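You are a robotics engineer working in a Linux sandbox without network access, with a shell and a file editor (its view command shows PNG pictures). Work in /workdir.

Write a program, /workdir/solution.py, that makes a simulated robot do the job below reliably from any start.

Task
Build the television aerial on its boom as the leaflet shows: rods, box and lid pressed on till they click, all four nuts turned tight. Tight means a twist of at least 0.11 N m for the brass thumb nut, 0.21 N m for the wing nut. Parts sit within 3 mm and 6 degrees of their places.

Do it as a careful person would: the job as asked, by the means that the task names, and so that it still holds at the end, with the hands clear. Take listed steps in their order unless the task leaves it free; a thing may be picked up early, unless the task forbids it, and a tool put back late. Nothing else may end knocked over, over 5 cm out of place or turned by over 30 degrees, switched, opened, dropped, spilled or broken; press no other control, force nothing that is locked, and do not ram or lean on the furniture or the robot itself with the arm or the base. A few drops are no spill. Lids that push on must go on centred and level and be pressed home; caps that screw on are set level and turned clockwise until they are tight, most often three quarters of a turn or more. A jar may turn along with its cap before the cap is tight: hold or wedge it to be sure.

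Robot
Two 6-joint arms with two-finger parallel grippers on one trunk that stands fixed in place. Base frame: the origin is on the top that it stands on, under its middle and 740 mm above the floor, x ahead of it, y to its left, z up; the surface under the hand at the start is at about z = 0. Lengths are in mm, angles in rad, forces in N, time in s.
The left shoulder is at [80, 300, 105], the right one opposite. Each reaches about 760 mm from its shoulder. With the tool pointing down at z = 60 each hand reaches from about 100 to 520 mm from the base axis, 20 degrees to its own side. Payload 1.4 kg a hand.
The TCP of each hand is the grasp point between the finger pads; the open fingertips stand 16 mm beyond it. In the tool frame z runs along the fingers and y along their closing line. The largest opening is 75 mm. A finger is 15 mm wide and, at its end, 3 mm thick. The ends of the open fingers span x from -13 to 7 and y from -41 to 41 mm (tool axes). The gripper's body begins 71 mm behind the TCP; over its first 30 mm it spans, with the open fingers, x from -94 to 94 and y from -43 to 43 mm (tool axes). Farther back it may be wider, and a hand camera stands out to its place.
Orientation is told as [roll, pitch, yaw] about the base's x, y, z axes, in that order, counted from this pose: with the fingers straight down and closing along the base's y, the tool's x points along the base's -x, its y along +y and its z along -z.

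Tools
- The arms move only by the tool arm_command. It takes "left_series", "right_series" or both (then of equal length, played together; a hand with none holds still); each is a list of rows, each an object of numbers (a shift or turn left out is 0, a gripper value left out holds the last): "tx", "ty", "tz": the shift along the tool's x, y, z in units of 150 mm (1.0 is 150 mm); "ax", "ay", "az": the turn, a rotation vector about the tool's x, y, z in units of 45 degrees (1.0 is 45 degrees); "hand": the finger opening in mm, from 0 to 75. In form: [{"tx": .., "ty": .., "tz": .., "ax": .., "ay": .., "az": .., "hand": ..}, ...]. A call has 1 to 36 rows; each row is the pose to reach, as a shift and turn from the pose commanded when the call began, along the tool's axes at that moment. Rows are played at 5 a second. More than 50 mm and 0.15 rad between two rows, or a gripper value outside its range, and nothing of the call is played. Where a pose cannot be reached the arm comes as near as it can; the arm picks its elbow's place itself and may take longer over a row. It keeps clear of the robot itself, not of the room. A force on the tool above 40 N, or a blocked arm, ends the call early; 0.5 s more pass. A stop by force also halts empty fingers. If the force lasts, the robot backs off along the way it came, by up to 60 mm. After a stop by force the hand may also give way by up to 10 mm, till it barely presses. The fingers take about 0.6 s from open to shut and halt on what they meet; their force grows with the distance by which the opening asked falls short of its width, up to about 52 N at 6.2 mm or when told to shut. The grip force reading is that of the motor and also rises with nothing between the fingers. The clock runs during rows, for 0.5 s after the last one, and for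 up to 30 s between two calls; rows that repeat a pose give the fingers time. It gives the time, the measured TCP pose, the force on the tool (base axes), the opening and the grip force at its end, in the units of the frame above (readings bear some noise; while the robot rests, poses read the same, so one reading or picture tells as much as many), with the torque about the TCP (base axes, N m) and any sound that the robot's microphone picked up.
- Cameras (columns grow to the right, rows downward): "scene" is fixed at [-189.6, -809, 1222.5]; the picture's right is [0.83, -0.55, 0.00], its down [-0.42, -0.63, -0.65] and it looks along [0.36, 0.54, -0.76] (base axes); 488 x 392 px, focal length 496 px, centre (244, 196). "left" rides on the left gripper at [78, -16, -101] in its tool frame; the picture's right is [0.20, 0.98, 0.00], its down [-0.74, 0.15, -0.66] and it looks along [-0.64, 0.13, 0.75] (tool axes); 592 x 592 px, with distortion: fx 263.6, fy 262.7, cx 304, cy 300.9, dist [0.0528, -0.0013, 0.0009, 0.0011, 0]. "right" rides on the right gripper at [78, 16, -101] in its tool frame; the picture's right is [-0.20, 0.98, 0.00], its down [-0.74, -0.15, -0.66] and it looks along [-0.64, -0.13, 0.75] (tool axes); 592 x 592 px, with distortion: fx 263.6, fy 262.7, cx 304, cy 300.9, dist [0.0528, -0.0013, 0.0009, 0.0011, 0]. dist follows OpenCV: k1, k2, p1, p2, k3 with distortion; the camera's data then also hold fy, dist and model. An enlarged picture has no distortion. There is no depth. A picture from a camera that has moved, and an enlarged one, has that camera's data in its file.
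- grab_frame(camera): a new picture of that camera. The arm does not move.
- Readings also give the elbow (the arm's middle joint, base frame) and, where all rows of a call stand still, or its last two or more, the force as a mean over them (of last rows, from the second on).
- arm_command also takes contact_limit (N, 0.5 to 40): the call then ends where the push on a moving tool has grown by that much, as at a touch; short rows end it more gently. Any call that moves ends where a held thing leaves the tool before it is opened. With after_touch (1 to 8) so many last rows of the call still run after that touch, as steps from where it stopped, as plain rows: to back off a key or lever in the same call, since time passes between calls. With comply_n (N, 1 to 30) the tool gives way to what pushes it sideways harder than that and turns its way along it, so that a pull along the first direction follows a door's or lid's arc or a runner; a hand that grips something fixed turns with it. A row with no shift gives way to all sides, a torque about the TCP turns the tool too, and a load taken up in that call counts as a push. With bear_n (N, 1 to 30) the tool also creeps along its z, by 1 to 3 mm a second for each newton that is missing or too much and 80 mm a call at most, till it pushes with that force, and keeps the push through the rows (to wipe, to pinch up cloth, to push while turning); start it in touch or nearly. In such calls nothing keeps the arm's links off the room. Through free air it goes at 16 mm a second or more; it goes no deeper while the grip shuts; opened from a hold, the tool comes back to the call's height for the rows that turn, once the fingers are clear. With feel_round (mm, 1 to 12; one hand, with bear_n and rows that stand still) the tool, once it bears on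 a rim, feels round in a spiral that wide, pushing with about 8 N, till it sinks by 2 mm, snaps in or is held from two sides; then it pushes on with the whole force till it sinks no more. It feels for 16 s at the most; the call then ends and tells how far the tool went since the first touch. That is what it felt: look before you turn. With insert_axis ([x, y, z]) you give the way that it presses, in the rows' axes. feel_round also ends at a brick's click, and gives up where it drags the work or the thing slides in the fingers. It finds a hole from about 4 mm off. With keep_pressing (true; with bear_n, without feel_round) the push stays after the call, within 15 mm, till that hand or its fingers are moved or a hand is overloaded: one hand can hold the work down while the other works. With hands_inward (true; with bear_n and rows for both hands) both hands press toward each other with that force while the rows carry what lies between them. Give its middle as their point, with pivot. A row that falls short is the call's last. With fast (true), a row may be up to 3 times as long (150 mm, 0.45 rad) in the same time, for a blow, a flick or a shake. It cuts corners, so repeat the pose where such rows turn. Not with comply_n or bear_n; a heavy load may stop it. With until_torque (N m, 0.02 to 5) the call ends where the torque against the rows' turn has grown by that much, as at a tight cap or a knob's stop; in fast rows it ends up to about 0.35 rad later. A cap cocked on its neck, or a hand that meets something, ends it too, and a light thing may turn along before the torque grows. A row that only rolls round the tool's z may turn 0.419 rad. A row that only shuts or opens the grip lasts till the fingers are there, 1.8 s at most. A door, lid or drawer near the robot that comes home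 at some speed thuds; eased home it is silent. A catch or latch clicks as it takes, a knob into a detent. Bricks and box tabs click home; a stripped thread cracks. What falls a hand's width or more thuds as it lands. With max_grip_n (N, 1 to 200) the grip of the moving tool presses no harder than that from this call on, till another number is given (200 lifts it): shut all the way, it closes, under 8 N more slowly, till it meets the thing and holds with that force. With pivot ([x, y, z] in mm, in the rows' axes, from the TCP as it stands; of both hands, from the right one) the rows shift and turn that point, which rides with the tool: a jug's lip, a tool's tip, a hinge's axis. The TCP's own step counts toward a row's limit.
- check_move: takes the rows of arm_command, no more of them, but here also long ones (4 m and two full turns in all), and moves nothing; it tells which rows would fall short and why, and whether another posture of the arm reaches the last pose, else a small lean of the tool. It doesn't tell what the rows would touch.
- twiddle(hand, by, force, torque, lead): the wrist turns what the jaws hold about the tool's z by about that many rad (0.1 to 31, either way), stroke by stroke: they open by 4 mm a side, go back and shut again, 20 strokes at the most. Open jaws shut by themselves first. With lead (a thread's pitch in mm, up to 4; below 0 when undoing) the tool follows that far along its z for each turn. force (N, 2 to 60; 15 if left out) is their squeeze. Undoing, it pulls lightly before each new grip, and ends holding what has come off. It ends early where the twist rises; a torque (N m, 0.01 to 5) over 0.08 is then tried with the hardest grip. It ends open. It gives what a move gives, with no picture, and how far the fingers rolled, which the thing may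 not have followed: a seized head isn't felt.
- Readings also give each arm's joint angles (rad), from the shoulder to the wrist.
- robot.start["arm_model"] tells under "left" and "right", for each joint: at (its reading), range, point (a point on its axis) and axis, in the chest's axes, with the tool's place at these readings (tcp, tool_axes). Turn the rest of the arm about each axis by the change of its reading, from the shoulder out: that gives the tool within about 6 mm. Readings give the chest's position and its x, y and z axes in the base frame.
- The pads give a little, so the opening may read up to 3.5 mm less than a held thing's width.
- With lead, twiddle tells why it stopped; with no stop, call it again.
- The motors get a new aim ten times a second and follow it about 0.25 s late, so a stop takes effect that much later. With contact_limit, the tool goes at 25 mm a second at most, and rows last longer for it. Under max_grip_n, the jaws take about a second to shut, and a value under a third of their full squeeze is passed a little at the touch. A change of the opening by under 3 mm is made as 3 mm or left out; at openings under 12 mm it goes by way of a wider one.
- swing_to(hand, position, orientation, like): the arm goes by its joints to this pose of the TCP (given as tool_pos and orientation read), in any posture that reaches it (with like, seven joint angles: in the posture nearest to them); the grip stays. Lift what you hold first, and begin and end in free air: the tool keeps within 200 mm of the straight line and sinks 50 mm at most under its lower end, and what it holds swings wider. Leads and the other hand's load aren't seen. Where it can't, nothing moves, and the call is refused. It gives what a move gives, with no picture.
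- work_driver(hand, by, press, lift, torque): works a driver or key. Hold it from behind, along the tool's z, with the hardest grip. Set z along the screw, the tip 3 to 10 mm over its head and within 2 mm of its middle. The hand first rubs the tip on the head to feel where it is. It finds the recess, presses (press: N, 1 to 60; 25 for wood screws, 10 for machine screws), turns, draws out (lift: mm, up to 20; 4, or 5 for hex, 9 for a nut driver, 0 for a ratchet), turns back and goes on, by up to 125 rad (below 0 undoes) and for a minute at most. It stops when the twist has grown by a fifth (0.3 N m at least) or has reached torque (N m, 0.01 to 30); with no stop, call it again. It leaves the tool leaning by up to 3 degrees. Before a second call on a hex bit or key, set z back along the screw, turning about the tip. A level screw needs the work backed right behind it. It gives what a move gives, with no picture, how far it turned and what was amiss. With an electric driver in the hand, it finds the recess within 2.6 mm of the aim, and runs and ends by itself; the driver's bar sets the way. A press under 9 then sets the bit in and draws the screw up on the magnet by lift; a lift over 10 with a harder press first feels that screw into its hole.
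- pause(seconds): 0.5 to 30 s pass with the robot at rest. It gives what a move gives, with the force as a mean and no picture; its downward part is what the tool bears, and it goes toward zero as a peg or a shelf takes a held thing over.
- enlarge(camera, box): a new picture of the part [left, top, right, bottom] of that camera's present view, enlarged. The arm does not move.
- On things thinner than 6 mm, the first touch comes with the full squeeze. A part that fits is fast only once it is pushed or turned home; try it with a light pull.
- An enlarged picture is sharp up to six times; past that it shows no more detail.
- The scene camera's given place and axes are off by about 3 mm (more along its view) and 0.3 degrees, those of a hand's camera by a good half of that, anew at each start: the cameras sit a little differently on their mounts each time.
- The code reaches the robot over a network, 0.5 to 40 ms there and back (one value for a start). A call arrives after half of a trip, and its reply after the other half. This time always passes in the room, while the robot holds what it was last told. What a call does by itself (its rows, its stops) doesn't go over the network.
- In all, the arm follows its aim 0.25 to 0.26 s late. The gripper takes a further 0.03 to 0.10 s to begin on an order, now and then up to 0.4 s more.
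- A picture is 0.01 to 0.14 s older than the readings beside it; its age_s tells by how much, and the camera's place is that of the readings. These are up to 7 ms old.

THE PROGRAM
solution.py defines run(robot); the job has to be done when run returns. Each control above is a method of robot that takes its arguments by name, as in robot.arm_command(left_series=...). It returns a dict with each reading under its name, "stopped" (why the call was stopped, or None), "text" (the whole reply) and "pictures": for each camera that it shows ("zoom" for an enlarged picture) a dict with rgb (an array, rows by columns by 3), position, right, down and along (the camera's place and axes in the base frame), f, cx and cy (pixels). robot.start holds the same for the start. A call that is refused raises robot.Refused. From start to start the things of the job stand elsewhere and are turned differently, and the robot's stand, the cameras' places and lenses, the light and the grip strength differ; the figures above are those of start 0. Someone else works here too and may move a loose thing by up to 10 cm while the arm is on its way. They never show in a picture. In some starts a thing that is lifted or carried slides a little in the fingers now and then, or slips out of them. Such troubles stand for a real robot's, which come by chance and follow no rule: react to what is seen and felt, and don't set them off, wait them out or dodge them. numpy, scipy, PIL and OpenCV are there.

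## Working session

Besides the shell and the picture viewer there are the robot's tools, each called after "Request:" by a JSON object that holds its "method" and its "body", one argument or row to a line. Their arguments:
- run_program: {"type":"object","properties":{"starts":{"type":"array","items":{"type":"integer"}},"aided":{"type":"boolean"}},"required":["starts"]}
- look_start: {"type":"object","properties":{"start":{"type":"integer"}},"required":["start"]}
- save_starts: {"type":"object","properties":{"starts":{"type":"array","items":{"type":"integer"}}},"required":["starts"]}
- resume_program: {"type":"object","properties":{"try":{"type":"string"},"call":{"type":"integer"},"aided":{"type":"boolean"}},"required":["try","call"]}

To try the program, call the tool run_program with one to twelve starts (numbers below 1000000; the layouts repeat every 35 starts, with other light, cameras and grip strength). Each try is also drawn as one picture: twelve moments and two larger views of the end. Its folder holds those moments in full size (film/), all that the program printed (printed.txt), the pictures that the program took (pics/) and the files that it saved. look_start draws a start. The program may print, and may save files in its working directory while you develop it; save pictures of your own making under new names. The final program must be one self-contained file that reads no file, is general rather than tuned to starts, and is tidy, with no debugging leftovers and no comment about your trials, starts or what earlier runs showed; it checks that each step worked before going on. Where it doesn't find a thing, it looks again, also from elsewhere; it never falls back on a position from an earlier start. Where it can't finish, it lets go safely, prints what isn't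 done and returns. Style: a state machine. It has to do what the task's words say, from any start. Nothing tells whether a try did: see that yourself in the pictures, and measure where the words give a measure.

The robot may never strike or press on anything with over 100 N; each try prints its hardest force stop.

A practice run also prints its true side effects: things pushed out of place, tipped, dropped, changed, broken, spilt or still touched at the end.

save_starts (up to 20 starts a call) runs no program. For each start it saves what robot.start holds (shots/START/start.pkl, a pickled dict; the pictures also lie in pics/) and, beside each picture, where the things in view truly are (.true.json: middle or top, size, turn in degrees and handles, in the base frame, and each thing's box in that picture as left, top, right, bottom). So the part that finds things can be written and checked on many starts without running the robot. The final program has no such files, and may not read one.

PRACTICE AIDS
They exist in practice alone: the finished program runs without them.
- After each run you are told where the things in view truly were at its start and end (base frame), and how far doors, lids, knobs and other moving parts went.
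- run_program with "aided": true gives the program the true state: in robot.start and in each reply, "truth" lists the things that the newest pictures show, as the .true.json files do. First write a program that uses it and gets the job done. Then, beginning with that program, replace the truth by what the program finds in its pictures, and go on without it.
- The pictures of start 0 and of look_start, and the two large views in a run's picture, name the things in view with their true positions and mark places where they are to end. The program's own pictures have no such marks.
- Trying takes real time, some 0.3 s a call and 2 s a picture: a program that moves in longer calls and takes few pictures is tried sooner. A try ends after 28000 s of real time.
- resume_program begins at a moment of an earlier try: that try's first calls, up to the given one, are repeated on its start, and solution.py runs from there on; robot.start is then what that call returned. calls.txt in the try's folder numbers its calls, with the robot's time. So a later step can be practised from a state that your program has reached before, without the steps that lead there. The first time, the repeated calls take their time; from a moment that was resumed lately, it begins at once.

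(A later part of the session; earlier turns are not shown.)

Request:
{"method": "run_program", "body": {
  "starts": [32,33,34,125,126,129,130,131,132,133,134,135]
}}

```text
start 32: the program ran to its end; ended at 3419 s after 2088 calls; force stops 0; side effects: none; picture: runs/054_start32/film.png
truly, at the start (base frame, mm): folded dipole middle [220.0, -6.0, 11.0], turned 25.0 degrees; mast clamp block middle [634.0, 81.0, 11.0], turned -110.0 degrees; mast clamp strap middle [400.0, 18.0, 8.0], turned -145.0 degrees; short aerial rod middle [242.0, -588.0, 8.0], turned 15.0 degrees; short aerial rod middle [334.0, -619.0, 8.0], turned -12.0 degrees; short aerial rod middle [601.0, -542.0, 8.0], turned -81.0 degrees; short aerial rod middle [86.0, -459.0, 8.0], turned -140.0 degrees; short aerial rod middle [559.0, -456.0, 8.0], turned 96.0 degrees; short aerial rod middle [463.0, -677.0, 8.0], turned 81.0 degrees; short aerial rod middle [532.0, -352.0, 14.0], turned 24.0 degrees; short aerial rod middle [424.0, -455.0, 8.0], turned -155.0 degrees; long reflector rod middle [332.0, 378.0, 8.0], turned -52.0 degrees; junction box base middle [440.0, -220.0, 19.0], turned -164.0 degrees; brass thumb nut middle [483.0, 170.0, 9.0], turned -158.0 degrees; brass thumb nut middle [222.0, -363.0, 9.0], turned -173.0 degrees; junction box lid middle [524.0, 264.0, 18.0], turned -116.0 degrees
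truly, at the end (base frame, mm): folded dipole middle [330.0, -70.0, 45.0], turned -92.0 degrees; mast clamp block middle [330.0, 56.0, 42.0], turned 90.0 degrees; mast clamp strap middle [330.0, 56.0, 61.0], turned 90.0 degrees; short aerial rod middle [330.0, -312.0, 34.0], turned 89.0 degrees; short aerial rod middle [330.0, -355.0, 34.0], turned 89.0 degrees; short aerial rod middle [330.0, -441.0, 34.0], turned -91.0 degrees; short aerial rod middle [330.0, -269.0, 34.0], turned -90.0 degrees; short aerial rod middle [330.0, -226.0, 34.0], turned -90.0 degrees; short aerial rod middle [330.0, -398.0, 34.0], turned -90.0 degrees; short aerial rod middle [330.0, -140.0, 34.0], turned -91.0 degrees; short aerial rod middle [330.0, -183.0, 34.0], turned -91.0 degrees; long reflector rod middle [330.0, -9.0, 34.0], turned 89.0 degrees; junction box base middle [330.0, -88.0, 39.0], turned 90.0 degrees; junction box lid middle [330.0, -88.0, 53.0], turned 90.0 degrees; wing nut middle [330.0, 31.0, 68.0], turned 122.0 degrees; wing nut middle [330.0, 83.0, 68.0], turned 138.0 degrees
pick: the fingers did not shut on the rod
The aerial is built.

start 33: the program ran to its end; ended at 3261 s after 1901 calls; force stops 0; side effects: none; picture: runs/054_start33/film.png
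truly, at the start (base frame, mm): folded dipole middle [305.0, 218.0, 20.0], turned -90.0 degrees; matching board middle [479.0, -130.0, 7.0], turned -12.0 degrees; mast clamp block middle [435.0, -41.0, 11.0], turned -133.0 degrees; mast clamp strap middle [547.0, 196.0, 8.0], turned -8.0 degrees; short aerial rod middle [161.0, -491.0, 14.0], turned 5.0 degrees; short aerial rod middle [412.0, -277.0, 8.0], turned 10.0 degrees; short aerial rod middle [-30.0, -409.0, 8.0], turned -19.0 degrees; short aerial rod middle [549.0, -610.0, 8.0], turned -57.0 degrees; short aerial rod middle [358.0, -603.0, 8.0], turned 56.0 degrees; short aerial rod middle [370.0, -454.0, 8.0], turned 154.0 degrees; short aerial rod middle [207.0, -208.0, 8.0], turned 175.0 degrees; short aerial rod middle [473.0, -337.0, 14.0], turned 2.0 degrees; long reflector rod middle [330.0, 351.0, 8.0], turned 98.0 degrees; junction box base middle [378.0, 101.0, 19.0], turned 99.0 degrees; brass thumb nut middle [427.0, -136.0, 9.0], turned -172.0 degrees; junction box lid middle [177.0, -76.0, 18.0], turned 2.0 degrees
truly, at the end (base frame, mm): folded dipole middle [280.0, -20.0, 45.0], turned -91.0 degrees; mast clamp block middle [279.0, 106.0, 42.0], turned -90.0 degrees; mast clamp strap middle [280.0, 108.0, 61.0], turned -90.0 degrees; short aerial rod middle [280.0, -262.0, 34.0], turned 89.0 degrees; short aerial rod middle [280.0, -133.0, 34.0], turned -90.0 degrees; short aerial rod middle [280.0, -348.0, 34.0], turned -91.0 degrees; short aerial rod middle [280.0, -391.0, 34.0], turned -91.0 degrees; short aerial rod middle [280.0, -305.0, 34.0], turned -91.0 degrees; short aerial rod middle [280.0, -219.0, 34.0], turned 89.0 degrees; short aerial rod middle [280.0, -90.0,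 34.0], turned -90.0 degrees; short aerial rod middle [280.0, -176.0, 34.0], turned -90.0 degrees; long reflector rod middle [280.0, 41.0, 34.0], turned -91.0 degrees; junction box lid middle [280.0, -38.0, 53.0], turned -90.0 degrees; wing nut middle [280.0, 133.0, 68.0], turned -46.0 degrees; burnt light plate middle [205.0, 660.0, 7.0], turned -90.0 degrees; yellow plug-in module middle [237.0, -722.0, 32.0], turned -90.0 degrees
screw: the fingers did not shut on the thumb nut
fit: the reflector has slid too far in the hand
fit: the reflector has slid too far in the hand
The aerial is built.

start 34: the program ran to its end; ended at 3286 s after 1976 calls; force stops 0; side effects: none; picture: runs/054_start34/film.png
truly, at the start (base frame, mm): folded dipole middle [355.0, 318.0, 20.0], turned -90.0 degrees; matching board middle [522.0, -68.0, 7.0], turned -165.0 degrees; mast clamp block middle [461.0, 50.0, 11.0], turned 62.0 degrees; mast clamp strap middle [418.0, 168.0, 8.0], turned -1.0 degrees; short aerial rod middle [242.0, -141.0, 8.0], turned -18.0 degrees; short aerial rod middle [428.0, -328.0, 8.0], turned -144.0 degrees; short aerial rod middle [168.0, -405.0, 8.0], turned -30.0 degrees; short aerial rod middle [453.0, -481.0, 8.0], turned 112.0 degrees; short aerial rod middle [512.0, -353.0, 8.0], turned 2.0 degrees; short aerial rod middle [313.0, -403.0, 8.0], turned 177.0 degrees; short aerial rod middle [625.0, -394.0, 8.0], turned 25.0 degrees; long reflector rod middle [343.0, 512.0, 8.0], turned 132.0 degrees; junction box base middle [241.0, 120.0, 19.0], turned 38.0 degrees; brass thumb nut middle [147.0, -72.0, 9.0], turned 76.0 degrees; brass thumb nut middle [225.0, -51.0, 9.0], turned -8.0 degrees; junction box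 lid middle [580.0, 351.0, 18.0], turned 169.0 degrees
truly, at the end (base frame, mm): folded dipole middle [330.0, 80.0, 45.0], turned -90.0 degrees; mast clamp block middle [330.0, 207.0, 42.0], turned -90.0 degrees; mast clamp strap middle [330.0, 206.0, 61.0], turned -90.0 degrees; short aerial rod middle [330.0, -33.0, 34.0], turned -89.0 degrees; short aerial rod middle [330.0, 10.0, 34.0], turned -90.0 degrees; short aerial rod middle [330.0, -76.0, 34.0], turned -90.0 degrees; short aerial rod middle [330.0, -205.0, 34.0], turned -90.0 degrees; short aerial rod middle [330.0, -248.0, 34.0], turned -90.0 degrees; short aerial rod middle [330.0, -162.0, 34.0], turned -90.0 degrees; short aerial rod middle [330.0, -119.0, 34.0], turned -90.0 degrees; short aerial rod middle [330.0, -291.0, 34.0], turned 90.0 degrees; long reflector rod middle [330.0, 141.0, 34.0], turned 88.0 degrees; junction box base middle [330.0, 62.0, 39.0], turned 90.0 degrees; junction box lid middle [330.0, 62.0, 53.0], turned 90.0 degrees; wing nut middle [330.0, 233.0, 68.0], turned 160.0 degrees; wing nut middle [330.0, 181.0, 68.0], turned 142.0 degrees
The aerial is built.

start 125: the program ran to its end; ended at 3418 s after 2081 calls; force stops 0; side effects: none; picture: runs/054_start125/film.png
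truly, at the start (base frame, mm): folded dipole middle [207.0, -152.0, 11.0], turned 24.0 degrees; matching board middle [516.0, 67.0, 7.0], turned 65.0 degrees; mast clamp block middle [420.0, -27.0, 11.0], turned 35.0 degrees; mast clamp strap middle [505.0, -72.0, 8.0], turned 81.0 degrees; short aerial rod middle [116.0, -507.0, 8.0], turned 155.0 degrees; short aerial rod middle [203.0, -368.0, 8.0], turned 10.0 degrees; short aerial rod middle [384.0, -279.0, 8.0], turned 21.0 degrees; short aerial rod middle [501.0, -578.0, 8.0], turned 4.0 degrees; short aerial rod middle [587.0, -515.0, 8.0], turned -20.0 degrees; short aerial rod middle [431.0, -620.0, 8.0], turned -5.0 degrees; long reflector rod middle [496.0, 308.0, 8.0], turned 95.0 degrees; junction box base middle [670.0, 146.0, 19.0], turned -1.0 degrees; brass thumb nut middle [433.0, -184.0, 9.0], turned 172.0 degrees; brass thumb nut middle [272.0, -401.0, 9.0], turned 108.0 degrees; junction box lid middle [164.0, 26.0, 18.0], turned -149.0 degrees; wing nut middle [407.0, -395.0, 5.0], turned 158.0 degrees
truly, at the end (base frame, mm): folded dipole middle [330.0, -70.0, 45.0], turned -92.0 degrees; mast clamp block middle [330.0, 56.0, 42.0], turned 90.0 degrees; mast clamp strap middle [330.0, 56.0, 61.0], turned 90.0 degrees; short aerial rod middle [330.0, -398.0, 34.0], turned 89.0 degrees; short aerial rod middle [330.0, -269.0, 34.0], turned -90.0 degrees; short aerial rod middle [330.0, -226.0, 34.0], turned 89.0 degrees; short aerial rod middle [330.0, -183.0, 34.0], turned 90.0 degrees; short aerial rod middle [330.0, -140.0, 34.0], turned 89.0 degrees; short aerial rod middle [330.0, -312.0, 34.0], turned 89.0 degrees; short aerial rod middle [330.0, -441.0, 34.0], turned 89.0 degrees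; short aerial rod middle [330.0, -355.0, 34.0], turned 89.0 degrees; long reflector rod middle [330.0, -9.0, 34.0], turned 90.0 degrees; junction box lid middle [330.0, -88.0, 53.0], turned 90.0 degrees; wing nut middle [330.0, 31.0, 68.0], turned 119.0 degrees; yellow plug-in module middle [287.0, -772.0, 32.0], turned -90.0 degrees; white plug-in module middle [347.0, -772.0, 32.0], turned -90.0 degrees
fit: a move with the board was stopped: stopped in row 3 (left hand): the held thing left the tool; the commanded pose is now the measured one
fit: the reflector has slid too far in the hand
The aerial is built.

start 126: the program ran to its end; ended at 3204 s after 1837 calls; force stops 0; side effects: none; picture: runs/054_start126/film.png
truly, at the start (base frame, mm): folded dipole middle [278.0, 314.0, 11.0], turned 88.0 degrees; mast clamp block middle [225.0, 99.0, 11.0], turned -133.0 degrees; mast clamp strap middle [513.0, 272.0, 8.0], turned 6.0 degrees; short aerial rod middle [282.0, -514.0, 8.0], turned -129.0 degrees; short aerial rod middle [659.0, -404.0, 8.0], turned 49.0 degrees; short aerial rod middle [416.0, -186.0, 8.0], turned -21.0 degrees; short aerial rod middle [143.0, -221.0, 8.0], turned 6.0 degrees; short aerial rod middle [245.0, -368.0, 8.0], turned -14.0 degrees; short aerial rod middle [460.0, -524.0, 14.0], turned 2.0 degrees; short aerial rod middle [526.0, -459.0, 8.0], turned 169.0 degrees; short aerial rod middle [493.0, -327.0, 8.0], turned 102.0 degrees; long reflector rod middle [285.0, 442.0, 8.0], turned -129.0 degrees; junction box base middle [440.0, 105.0, 19.0], turned -179.0 degrees; brass thumb nut middle [575.0, 279.0, 9.0], turned 80.0 degrees; junction box lid middle [515.0, 21.0, 18.0], turned 88.0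 degrees; wing nut middle [549.0, -84.0, 5.0], turned -59.0 degrees
truly, at the end (base frame, mm): folded dipole middle [330.0, 31.0, 45.0], turned -91.0 degrees; mast clamp block middle [329.0, 157.0, 42.0], turned 90.0 degrees; mast clamp strap middle [329.0, 157.0, 61.0], turned -89.0 degrees; short aerial rod middle [330.0, -212.0, 34.0], turned -91.0 degrees; short aerial rod middle [330.0, -341.0, 34.0], turned -90.0 degrees; short aerial rod middle [330.0, -40.0, 34.0], turned 89.0 degrees; short aerial rod middle [330.0, -83.0, 34.0], turned -90.0 degrees; short aerial rod middle [330.0, -169.0, 34.0], turned -90.0 degrees; short aerial rod middle [330.0, -298.0, 34.0], turned 90.0 degrees; short aerial rod middle [330.0, -255.0, 34.0], turned -91.0 degrees; short aerial rod middle [330.0, -126.0, 34.0], turned -90.0 degrees; long reflector rod middle [330.0, 91.0, 34.0], turned 91.0 degrees; junction box lid middle [330.0, 12.0, 53.0], turned -90.0 degrees; yellow plug-in module middle [287.0, -672.0, 32.0], turned -90.0 degrees; burnt light plate middle [255.0, 710.0, 7.0], turned -90.0 degrees; tuner module middle [287.0, -758.0, 31.0], turned -90.0 degrees
pick: the fingers did not shut on the wing nut
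put_down: the left arm was stopped on its way: stopped in row 8 (left hand): the held thing left the tool; the commanded pose is now the measured one
The aerial is built.

start 129: the program ran to its end; ended at 3126 s after 1818 calls; force stops 0; side effects: none; picture: runs/054_start129/film.png
truly, at the start (base frame, mm): folded dipole middle [261.0, 405.0, 14.0], turned 89.0 degrees; matching board middle [157.0, 120.0, 7.0], turned 135.0 degrees; mast clamp block middle [454.0, 327.0, 11.0], turned -100.0 degrees; mast clamp strap middle [687.0, 500.0, 8.0], turned 95.0 degrees; short aerial rod middle [304.0, -346.0, 8.0], turned 31.0 degrees; short aerial rod middle [173.0, -147.0, 8.0], turned -72.0 degrees; short aerial rod middle [450.0, -44.0, 8.0], turned -119.0 degrees; short aerial rod middle [414.0, -383.0, 8.0], turned -5.0 degrees; short aerial rod middle [461.0, -320.0, 14.0], turned 2.0 degrees; short aerial rod middle [632.0, -383.0, 8.0], turned -67.0 degrees; short aerial rod middle [478.0, -172.0, 8.0], turned -99.0 degrees; short aerial rod middle [631.0, -234.0, 8.0], turned -25.0 degrees; long reflector rod middle [441.0, 556.0, 8.0], turned 48.0 degrees; junction box base middle [575.0, 333.0, 19.0], turned 49.0 degrees; brass thumb nut middle [416.0, 115.0, 9.0], turned 46.0 degrees; brass thumb nut middle [236.0, -49.0, 9.0], turned 23.0 degrees
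truly, at the end (base frame, mm): folded dipole middle [330.0, 181.0, 45.0], turned -90.0 degrees; mast clamp block middle [329.0, 306.0, 42.0], turned -90.0 degrees; mast clamp strap middle [330.0, 307.0, 61.0], turned 90.0 degrees; short aerial rod middle [330.0, -19.0, 34.0], turned 90.0 degrees; short aerial rod middle [330.0, 67.0, 34.0], turned -89.0 degrees; short aerial rod middle [330.0, 110.0, 34.0], turned 91.0 degrees; short aerial rod middle [330.0, -105.0, 34.0], turned 89.0 degrees; short aerial rod middle [330.0, -62.0, 34.0], turned -90.0 degrees; short aerial rod middle [330.0, -191.0, 34.0], turned 90.0 degrees; short aerial rod middle [330.0, 24.0, 34.0], turned -90.0 degrees; short aerial rod middle [330.0, -148.0, 34.0], turned 89.0 degrees; long reflector rod middle [330.0, 241.0, 34.0], turned -89.0 degrees; junction box base middle [330.0, 162.0, 39.0], turned 90.0 degrees; junction box lid middle [330.0, 162.0, 53.0], turned 90.0 degrees; wing nut middle [330.0, 281.0, 68.0], turned 170.0 degrees; wing nut middle [330.0, 333.0, 68.0], turned -180.0 degrees
pick: the fingers did not shut on the wing nut
pick: the fingers met something at the reflector
The aerial is built.

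start 130: the program ran to its end; ended at 3057 s after 1796 calls; force stops 0; side effects: none; picture: runs/054_start130/film.png
truly, at the start (base frame, mm): folded dipole middle [355.0, 368.0, 20.0], turned -90.0 degrees; matching board middle [503.0, 336.0, 7.0], turned 138.0 degrees; mast clamp block middle [179.0, 199.0, 11.0], turned -143.0 degrees; mast clamp strap middle [524.0, 525.0, 8.0], turned 94.0 degrees; short aerial rod middle [252.0, -440.0, 8.0], turned -146.0 degrees; short aerial rod middle [217.0, -311.0, 8.0], turned -165.0 degrees; short aerial rod middle [192.0, -132.0, 8.0], turned 174.0 degrees; short aerial rod middle [458.0, -255.0, 8.0], turned -94.0 degrees; short aerial rod middle [418.0, -111.0, 8.0], turned -175.0 degrees; short aerial rod middle [283.0, -241.0, 8.0], turned 1.0 degrees; short aerial rod middle [484.0, -403.0, 8.0], turned 51.0 degrees; short aerial rod middle [491.0, -28.0, 8.0], turned -2.0 degrees; long reflector rod middle [391.0, 441.0, 14.0], turned -84.0 degrees; junction box base middle [408.0, 531.0, 19.0], turned -55.0 degrees; brass thumb nut middle [448.0, 154.0, 9.0], turned 14.0 degrees; junction box lid middle [650.0, 316.0, 18.0], turned -83.0 degrees
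truly, at the end (base frame, mm): folded dipole middle [329.0, 130.0, 45.0], turned -91.0 degrees; mast clamp block middle [330.0, 257.0, 42.0], turned 90.0 degrees; mast clamp strap middle [330.0, 256.0, 61.0], turned -90.0 degrees; short aerial rod middle [330.0, -198.0, 34.0], turned -90.0 degrees; short aerial rod middle [330.0, -155.0, 34.0], turned -90.0 degrees; short aerial rod middle [330.0, -26.0, 34.0], turned -90.0 degrees; short aerial rod middle [330.0, -112.0, 34.0], turned -90.0 degrees; short aerial rod middle [330.0, 17.0, 34.0], turned 90.0 degrees; short aerial rod middle [330.0, -69.0, 34.0], turned -90.0 degrees; short aerial rod middle [330.0, -241.0, 34.0], turned -90.0 degrees; short aerial rod middle [330.0, 60.0, 34.0], turned -90.0 degrees; long reflector rod middle [330.0, 191.0, 34.0], turned 91.0 degrees; junction box base middle [330.0, 112.0, 39.0], turned -90.0 degrees; junction box lid middle [330.0, 112.0, 53.0], turned -90.0 degrees; wing nut middle [330.0, 231.0, 68.0], turned 154.0 degrees; tuner module middle [287.0, -658.0, 31.0], turned -90.0 degrees
The aerial is built.

start 131: the program ran to its end; ended at 3169 s after 1912 calls; force stops 0; side effects: none; picture: runs/054_start131/film.png
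truly, at the start (base frame, mm): folded dipole middle [111.0, 16.0, 11.0], turned -5.0 degrees; matching board middle [425.0, 193.0, 7.0], turned 100.0 degrees; mast clamp block middle [546.0, 238.0, 11.0], turned 67.0 degrees; mast clamp strap middle [585.0, 356.0, 8.0], turned -130.0 degrees; short aerial rod middle [380.0, -330.0, 8.0], turned 173.0 degrees; short aerial rod middle [227.0, -450.0, 8.0], turned -49.0 degrees; short aerial rod middle [202.0, -205.0, 8.0], turned 9.0 degrees; short aerial rod middle [372.0, -484.0, 8.0], turned -22.0 degrees; short aerial rod middle [463.0, -108.0, 8.0], turned 167.0 degrees; short aerial rod middle [646.0, -388.0, 8.0], turned 23.0 degrees; short aerial rod middle [547.0, -204.0, 14.0], turned 7.0 degrees; short aerial rod middle [538.0, -415.0, 8.0], turned 161.0 degrees; long reflector rod middle [450.0, 486.0, 8.0], turned -96.0 degrees; junction box base middle [635.0, 272.0, 19.0], turned -104.0 degrees; brass thumb nut middle [399.0, -21.0, 9.0], turned 8.0 degrees; brass thumb nut middle [146.0, 165.0, 9.0], turned -81.0 degrees
truly, at the end (base frame, mm): folded dipole middle [330.0, 80.0, 45.0], turned -91.0 degrees; mast clamp block middle [329.0, 207.0, 42.0], turned -90.0 degrees; mast clamp strap middle [329.0, 207.0, 61.0], turned 90.0 degrees; short aerial rod middle [330.0, -119.0, 34.0], turned -90.0 degrees; short aerial rod middle [330.0, -162.0, 34.0], turned 89.0 degrees; short aerial rod middle [330.0, -33.0, 34.0], turned -90.0 degrees; short aerial rod middle [330.0, -205.0, 34.0], turned 89.0 degrees; short aerial rod middle [330.0, 10.0, 34.0], turned 91.0 degrees; short aerial rod middle [330.0, -291.0, 34.0], turned 90.0 degrees; short aerial rod middle [330.0, -76.0, 34.0], turned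 90.0 degrees; short aerial rod middle [330.0, -248.0, 34.0], turned -90.0 degrees; long reflector rod middle [330.0, 141.0, 34.0], turned 91.0 degrees; junction box lid middle [330.0, 62.0, 53.0], turned -90.0 degrees; yellow plug-in module middle [287.0, -622.0, 32.0], turned -90.0 degrees; tuner module middle [287.0, -708.0, 31.0], turned -90.0 degrees; white plug-in module middle [347.0, -622.0, 32.0], turned -90.0 degrees
pick: the fingers did not shut on the wing nut
press: the rod has not clicked
The aerial is built.

start 132: the program ran to its end; ended at 1580 s after 811 calls; force stops 0; side effects: none; picture: runs/054_start132/film.png
truly, at the start (base frame, mm): folded dipole middle [432.0, 565.0, 15.0], turned -74.0 degrees; matching board middle [179.0, 419.0, 7.0], turned -125.0 degrees; mast clamp block middle [550.0, 744.0, 11.0], turned -20.0 degrees; mast clamp strap middle [657.0, 571.0, 8.0], turned -20.0 degrees; short aerial rod middle [167.0, -164.0, 8.0], turned 121.0 degrees; short aerial rod middle [450.0, -260.0, 8.0], turned -113.0 degrees; short aerial rod middle [490.0, -46.0, 8.0], turned 8.0 degrees; short aerial rod middle [75.0, 92.0, 8.0], turned -178.0 degrees; short aerial rod middle [674.0, -84.0, 8.0], turned 71.0 degrees; short aerial rod middle [351.0, -130.0, 8.0], turned 68.0 degrees; short aerial rod middle [187.0, 205.0, 8.0], turned 49.0 degrees; short aerial rod middle [466.0, 114.0, 8.0], turned 2.0 degrees; long reflector rod middle [314.0, 752.0, 8.0], turned 131.0 degrees; junction box base middle [674.0, 492.0, 19.0], turned 68.0 degrees; brass thumb nut middle [279.0, 505.0, 9.0], turned 167.0 degrees; brass thumb nut middle [234.0, 10.0, 9.0], turned -103.0 degrees
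truly, at the end (base frame, mm): folded dipole middle [432.0, 565.0, 15.0], turned -74.0 degrees; matching board middle [179.0, 419.0, 7.0], turned -125.0 degrees; mast clamp block middle [331.0, 457.0, 42.0], turned 90.0 degrees; mast clamp strap middle [331.0, 456.0, 61.0], turned 90.0 degrees; short aerial rod middle [167.0, -164.0, 8.0], turned 121.0 degrees; short aerial rod middle [450.0, -260.0, 8.0], turned -113.0 degrees; short aerial rod middle [490.0, -46.0, 8.0], turned 8.0 degrees; short aerial rod middle [75.0, 92.0, 8.0], turned -178.0 degrees; short aerial rod middle [674.0, -84.0, 8.0], turned 71.0 degrees; short aerial rod middle [351.0, -130.0, 8.0], turned 68.0 degrees; short aerial rod middle [187.0, 205.0, 8.0], turned 49.0 degrees; short aerial rod middle [466.0, 114.0, 8.0], turned 2.0 degrees; long reflector rod middle [314.0, 752.0, 8.0], turned 131.0 degrees; junction box base middle [674.0, 492.0, 19.0], turned 68.0 degrees; brass thumb nut middle [234.0, 10.0, 9.0], turned -103.0 degrees; junction box lid middle [473.0, 395.0, 18.0], turned -146.0 degrees
put_down: the left arm was stopped on its way: stopped in row 11 (left hand): the held thing left the tool; the commanded pose is now the measured one
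Not done: wing nut, box base, dipole, board, thumb nut, thumb nut, lid, reflector, rod, rod, rod, rod, rod, rod, rod, rod

start 133: the program ran to its end; ended at 3600 s after 2170 calls; force stops 0; side effects: none; picture: runs/054_start133/film.png
truly, at the start (base frame, mm): folded dipole middle [223.0, -94.0, 11.0], turned -167.0 degrees; matching board middle [511.0, -345.0, 7.0], turned -70.0 degrees; mast clamp block middle [501.0, -94.0, 11.0], turned 86.0 degrees; mast clamp strap middle [499.0, 209.0, 8.0], turned -122.0 degrees; short aerial rod middle [192.0, -599.0, 8.0], turned -98.0 degrees; short aerial rod middle [124.0, -479.0, 8.0], turned 87.0 degrees; short aerial rod middle [486.0, -437.0, 8.0], turned -110.0 degrees; short aerial rod middle [393.0, -553.0, 8.0], turned 131.0 degrees; short aerial rod middle [534.0, -629.0, 8.0], turned -148.0 degrees; short aerial rod middle [299.0, -567.0, 8.0], turned -172.0 degrees; short aerial rod middle [215.0, -355.0, 8.0], turned 151.0 degrees; short aerial rod middle [495.0, -240.0, 8.0], turned 166.0 degrees; long reflector rod middle [335.0, 288.0, 8.0], turned 37.0 degrees; junction box base middle [485.0, 5.0, 19.0], turned 58.0 degrees; brass thumb nut middle [386.0, -232.0, 9.0], turned -70.0 degrees; brass thumb nut middle [446.0, -97.0, 9.0], turned -102.0 degrees
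truly, at the end (base frame, mm): folded dipole middle [330.0, -70.0, 45.0], turned -91.0 degrees; mast clamp block middle [330.0, 58.0, 42.0], turned 90.0 degrees; mast clamp strap middle [330.0, 56.0, 61.0], turned -90.0 degrees; short aerial rod middle [330.0, -398.0, 34.0], turned 89.0 degrees; short aerial rod middle [330.0, -355.0, 34.0], turned -90.0 degrees; short aerial rod middle [330.0, -269.0, 34.0], turned -90.0 degrees; short aerial rod middle [330.0, -441.0, 34.0], turned -90.0 degrees; short aerial rod middle [330.0, -312.0, 34.0], turned -91.0 degrees; short aerial rod middle [330.0, -183.0, 34.0], turned 89.0 degrees; long reflector rod middle [330.0, -9.0, 34.0], turned 89.0 degrees; junction box lid middle [330.0, -88.0, 53.0], turned -90.0 degrees; burnt light plate middle [255.0, 610.0, 7.0], turned -90.0 degrees; new light plate middle [255.0, 700.0, 7.0], turned -90.0 degrees; yellow plug-in module middle [287.0, -772.0, 32.0], turned -90.0 degrees; new driver middle [345.0, 700.0, 31.0], turned -90.0 degrees; white plug-in module middle [347.0, -772.0, 32.0], turned -90.0 degrees
put_down: the right arm was stopped on its way: stopped in row 7 (right hand): the held thing left the tool; the commanded pose is now the measured one
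pick: the fingers did not shut on the rod
The aerial is built.

start 134: the program ran to its end; ended at 3094 s after 1805 calls; force stops 0; side effects: none; picture: runs/054_start134/film.png
truly, at the start (base frame, mm): folded dipole middle [355.0, 468.0, 20.0], turned -90.0 degrees; matching board middle [436.0, 97.0, 7.0], turned 72.0 degrees; mast clamp block middle [643.0, 431.0, 11.0], turned -142.0 degrees; mast clamp strap middle [562.0, 549.0, 8.0], turned -95.0 degrees; short aerial rod middle [186.0, -242.0, 8.0], turned -150.0 degrees; short aerial rod middle [115.0, 29.0, 8.0], turned 6.0 degrees; short aerial rod middle [408.0, -318.0, 8.0], turned 13.0 degrees; short aerial rod middle [305.0, -255.0, 8.0], turned 4.0 degrees; short aerial rod middle [503.0, -16.0, 8.0], turned 179.0 degrees; short aerial rod middle [619.0, -264.0, 8.0], turned 25.0 degrees; short aerial rod middle [494.0, -164.0, 8.0], turned -111.0 degrees; long reflector rod middle [365.0, 582.0, 8.0], turned -65.0 degrees; junction box base middle [215.0, 109.0, 19.0], turned -133.0 degrees; brass thumb nut middle [384.0, 318.0, 9.0], turned -14.0 degrees; brass thumb nut middle [441.0, 212.0, 9.0], turned 50.0 degrees; junction box lid middle [488.0, 347.0, 18.0], turned 102.0 degrees
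truly, at the end (base frame, mm): folded dipole middle [330.0, 230.0, 45.0], turned -90.0 degrees; mast clamp block middle [330.0, 357.0, 42.0], turned 90.0 degrees; mast clamp strap middle [330.0, 357.0, 61.0], turned -90.0 degrees; short aerial rod middle [330.0, -55.0, 34.0], turned -91.0 degrees; short aerial rod middle [330.0, 74.0, 34.0], turned 90.0 degrees; short aerial rod middle [330.0, -98.0, 34.0], turned 89.0 degrees; short aerial rod middle [330.0, -12.0, 34.0], turned 90.0 degrees; short aerial rod middle [330.0, 117.0, 34.0], turned 90.0 degrees; short aerial rod middle [330.0, -141.0, 34.0], turned 89.0 degrees; short aerial rod middle [330.0, 160.0, 34.0], turned 90.0 degrees; short aerial rod middle [330.0, 31.0, 34.0], turned 90.0 degrees; long reflector rod middle [330.0, 291.0, 34.0], turned 90.0 degrees; junction box base middle [330.0, 212.0, 39.0], turned -90.0 degrees; junction box lid middle [330.0, 212.0, 53.0], turned 90.0 degrees; wing nut middle [330.0, 331.0, 68.0], turned -2.0 degrees; yellow plug-in module middle [287.0, -472.0, 32.0], turned -90.0 degrees
The aerial is built.

start 135: the program ran to its end; ended at 3245 s after 1921 calls; force stops 0; side effects: none; picture: runs/054_start135/film.png
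truly, at the start (base frame, mm): folded dipole middle [355.0, 668.0, 20.0], turned -90.0 degrees; matching board middle [513.0, 624.0, 7.0], turned -79.0 degrees; mast clamp block middle [569.0, 739.0, 11.0], turned 69.0 degrees; mast clamp strap middle [430.0, 453.0, 8.0], turned -47.0 degrees; short aerial rod middle [239.0, 109.0, 8.0], turned -7.0 degrees; short aerial rod middle [128.0, -44.0, 8.0], turned 71.0 degrees; short aerial rod middle [119.0, 120.0, 8.0], turned 38.0 degrees; short aerial rod middle [307.0, -88.0, 8.0], turned 154.0 degrees; short aerial rod middle [418.0, -57.0, 8.0], turned -169.0 degrees; short aerial rod middle [503.0, -133.0, 8.0], turned 160.0 degrees; short aerial rod middle [644.0, 33.0, 8.0], turned -130.0 degrees; short aerial rod middle [466.0, 63.0, 8.0], turned 94.0 degrees; long reflector rod middle [320.0, 856.0, 8.0], turned 51.0 degrees; junction box base middle [120.0, 463.0, 19.0], turned 126.0 degrees; brass thumb nut middle [500.0, 118.0, 9.0], turned -36.0 degrees; brass thumb nut middle [458.0, 229.0, 9.0], turned 99.0 degrees
truly, at the end (base frame, mm): folded dipole middle [329.0, 430.0, 45.0], turned -89.0 degrees; mast clamp block middle [330.0, 557.0, 42.0], turned 90.0 degrees; mast clamp strap middle [330.0, 556.0, 61.0], turned 90.0 degrees; short aerial rod middle [330.0, 360.0, 34.0], turned -90.0 degrees; short aerial rod middle [330.0, 145.0, 34.0], turned 90.0 degrees; short aerial rod middle [330.0, 274.0, 34.0], turned 91.0 degrees; short aerial rod middle [330.0, 188.0, 34.0], turned 90.0 degrees; short aerial rod middle [330.0, 231.0, 34.0], turned 91.0 degrees; short aerial rod middle [330.0, 102.0, 34.0], turned 90.0 degrees; short aerial rod middle [330.0, 59.0, 34.0], turned 90.0 degrees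; short aerial rod middle [330.0, 317.0, 34.0], turned 91.0 degrees; long reflector rod middle [330.0, 491.0, 34.0], turned 90.0 degrees; junction box lid middle [330.0, 412.0, 53.0], turned 90.0 degrees
put_down: the left arm was stopped on its way: stopped in row 14 (left hand): the held thing left the tool; the commanded pose is now the measured one
pick: the fingers did not shut on the wing nut
pick: the fingers did not shut on the wing nut
pick: the fingers did not shut on the wing nut
pick: a move with the board was stopped: stopped in row 2 (left hand): the held thing left the tool; the commanded pose is now the measured one
The aerial is built.
```

```bash
cd /workdir; md5sum solution.py; ls runs/054_start132 | head; ls runs/054_start132/film | head -20; ls runs/054_start132/pics | wc -l; cat runs/054_start132/printed.txt; grep -n "left the tool\|thud" runs/054_start132/calls.txt | cut -c1-250; sed -n 1,3p runs/054_start132/calls.txt | cut -c1-250; cat dev/sh.py
```

```text
13b2faa7c0f7ebbbe940b908e5e4f69f  solution.py
calls.txt
film
film.png
pics
printed.txt
solution.py
00_0s.png
01_52s.png
02_115s.png
03_168s.png
04_244s.png
05_348s.png
06_542s.png
07_758s.png
08_962s.png
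09_1123s.png
10_1383s.png
11_1580s.png
410
put_down: the left arm was stopped on its way: stopped in row 11 (left hand): the held thing left the tool; the commanded pose is now the measured one
Not done: wing nut, box base, dipole, board, thumb nut, thumb nut, lid, reflector, rod, rod, rod, rod, rod, rod, rod, rod
1 0.8 s swing_to
2 4.3 s arm_command
3 4.3 s grab_frame
import sys,glob,cv2
sys.path.insert(0,'/workdir/dev');import vw
# usage: sh.py cols size files...
cols,size=int(sys.argv[1]),int(sys.argv[2]);fs=sys.argv[3:]
vw.sheet([cv2.imread(f)[...,::-1] for f in fs],'a',cols,size,[f.split('/')[-1][:22] for f in fs])
```

View /workdir/runs/054_start132/film.png

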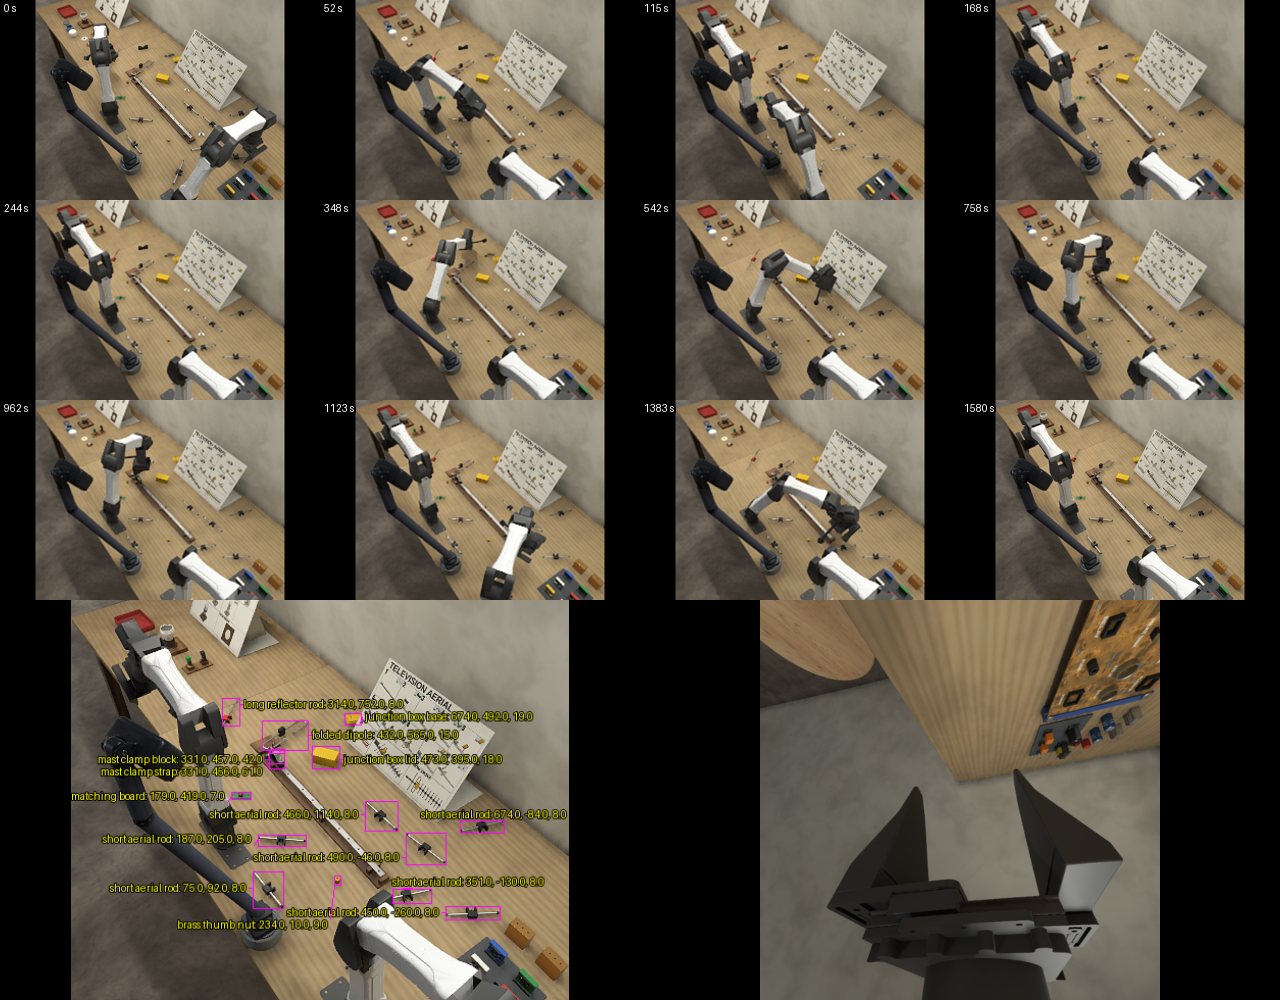

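```bash
cd /workdir/runs/054_start132; ls pics | grep png | awk 'NR>95' | tr '\n' ' ' | cut -c1-1800; echo; awk '$2>900 && $2<1130' calls.txt | awk '{printf "%s:%s:%s ", $1,$2,substr($4,1,5)}' | cut -c1-3000; cat pics/$(ls pics | grep json | sed -n 120p) | cut -c1-600
```

```text
431_left.png 433_zoom.png 439_zoom.png 443_zoom.png 444_left.png 446_zoom.png 453_zoom.png 457_zoom.png 459_zoom.png 461_zoom.png 466_zoom.png 471_zoom.png 477_zoom.png 484_zoom.png 490_zoom.png 497_zoom.png 503_zoom.png 510_zoom.png 516_zoom.png 523_zoom.png 529_zoom.png 536_zoom.png 541_zoom.png 564_zoom.png 567_zoom.png 570_left.png 573_zoom.png 576_zoom.png 579_zoom.png 582_zoom.png 585_zoom.png 588_zoom.png 591_zoom.png 598_zoom.png 601_zoom.png 604_zoom.png 607_zoom.png 610_zoom.png 613_zoom.png 616_right.png 619_right.png 622_zoom.png 625_right.png 628_zoom.png 631_right.png 634_right.png 640_zoom.png 643_zoom.png 646_zoom.png 649_left.png 652_zoom.png 657_zoom.png 660_right.png 664_right.png 667_zoom.png 670_zoom.png 676_zoom.png 679_zoom.png 682_zoom.png 685_zoom.png 688_zoom.png 691_left.png 694_left.png 697_zoom.png 701_zoom.png 707_right.png 710_zoom.png 713_zoom.png 719_zoom.png 722_zoom.png 727_right.png 730_zoom.png 734_zoom.png 739_zoom.png 742_zoom.png 745_zoom.png 748_zoom.png 751_zoom.png 754_zoom.png 757_zoom.png 760_zoom.png 763_zoom.png 766_zoom.png 769_zoom.png 772_zoom.png 775_left.png 779_left.png 782_zoom.png 785_zoom.png 788_zoom.png 791_zoom.png 794_zoom.png 797_zoom.png 800_zoom.png 803_zoom.png 806_zoom.png 813_zoom.png 816_zoom.png 822_zoom.png 828_zoom.png 831_zoom.png 834_zoom.png 840_zoom.png 843_zoom.png 850_zoom.png 853_zoom.png 856_right.png 859_zoom.png 862_zoom.png 867_zoom.png 

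471:910.3:arm_c 472:912.1:arm_c 473:913.6:arm_c 474:920.0:arm_c 475:920.0:enlar 476:922.0:arm_c 477:935.8:arm_c 478:938.5:arm_c 479:940.0:arm_c 480:946.4:arm_c 481:946.4:enlar 482:948.5:arm_c 483:962.2:arm_c 484:965.0:arm_c 485:966.5:arm_c 486:973.0:arm_c 487:973.1:enlar 488:975.1:arm_c 489:988.0:arm_c 490:989.6:arm_c 491:995.9:arm_c 492:996.0:enlar 493:996.8:arm_c 494:997.5:arm_c 495:998.3:arm_c 496:999.0:arm_c 497:999.8:arm_c 498:1001.3:arm_c 499:1002.2:arm_c 500:1003.2:arm_c 501:1004.1:arm_c 502:1005.0:arm_c 503:1006.0:arm_c 504:1006.9:arm_c 505:1007.9:arm_c 506:1008.8:arm_c 507:1009.8:arm_c 508:1010.7:arm_c 509:1011.6:arm_c 510:1012.6:arm_c 511:1013.3:arm_c 512:1014.9:arm_c 513:1016.6:arm_c 514:1016.6:enlar 515:1017.9:swing 516:1022.6:arm_c 517:1022.7:enlar 518:1023.6:swing 519:1029.6:arm_c 520:1029.6:grab_ 521:1031.2:swing 522:1032.9:arm_c 523:1033.0:enlar 524:1034.7:swing 525:1039.2:arm_c 526:1039.2:enlar 527:1040.3:swing 528:1044.9:arm_c 529:1044.9:enlar 530:1045.8:swing 531:1047.8:arm_c 532:1047.8:enlar 533:1048.7:swing 534:1052.9:arm_c 535:1052.9:enlar 536:1054.0:swing 537:1058.6:arm_c 538:1058.7:enlar 539:1059.8:swing 540:1061.8:arm_c 541:1061.8:enlar 542:1063.5:swing 543:1066.2:arm_c 544:1067.0:swing 545:1074.7:arm_c 546:1077.0:arm_c 547:1077.1:enlar 548:1078.3:swing 549:1080.2:arm_c 550:1080.3:enlar 551:1081.2:swing 552:1083.2:arm_c 553:1083.2:enlar 554:1084.2:swing 555:1086.3:arm_c 556:1086.4:enlar 557:1087.5:swing 558:1089.4:arm_c 559:1089.4:enlar 560:1090.4:swing 561:1092.4:arm_c 562:1092.4:enlar 563:1093.5:swing 564:1096.4:arm_c 565:1096.5:grab_ 566:1098.0:swing 567:1100.0:arm_c 568:1100.0:grab_ 569:1101.5:swing 570:1103.8:arm_c 571:1103.8:enlar 572:1105.1:swing 573:1106.8:arm_c 574:1106.9:grab_ 575:1108.4:swing 576:1110.6:arm_c 577:1110.6:enlar 578:1111.5:swing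 579:1118.5:arm_c 580:1118.5:grab_ 581:1119.8:swing 582:1121.8:arm_c 583:1121.8:grab_ 584:1123.1:swing 585:1128.1:arm_c 586:1128.8:swing 
{"position": [227.4, -92.8, 198.3], "right": [-0.5, 0.8658, -0.0221], "down": [0.7922, 0.4676, 0.3922], "along": [0.3499, 0.1786, -0.9197], "f": 430.3, "cx": 294.3, "cy": 469.7, "age_s": 0.021}
```

```bash
cd /workdir/runs/054_start132; ls pics | grep png | awk 'NR>58 && NR<=100' | tr '\n' ' '; echo; ls pics | grep png | head -3; cd pics; python /workdir/dev/sh.py 5 310 $(ls | grep png | awk 'NR>78 && NR<=98')
```

```text
255_zoom.png 258_zoom.png 259_left.png 261_zoom.png 265_zoom.png 268_zoom.png 274_zoom.png 276_zoom.png 279_zoom.png 282_zoom.png 286_left.png 295_left.png 299_left.png 301_zoom.png 314_zoom.png 318_zoom.png 319_left.png 321_zoom.png 324_zoom.png 328_zoom.png 330_zoom.png 332_zoom.png 335_zoom.png 338_left.png 340_zoom.png 359_zoom.png 367_left.png 371_zoom.png 374_left.png 377_left.png 380_left.png 383_left.png 390_right.png 392_zoom.png 417_zoom.png 420_zoom.png 421_right.png 431_left.png 433_zoom.png 439_zoom.png 443_zoom.png 444_left.png 
000_left.png
000_right.png
000_scene.png
```

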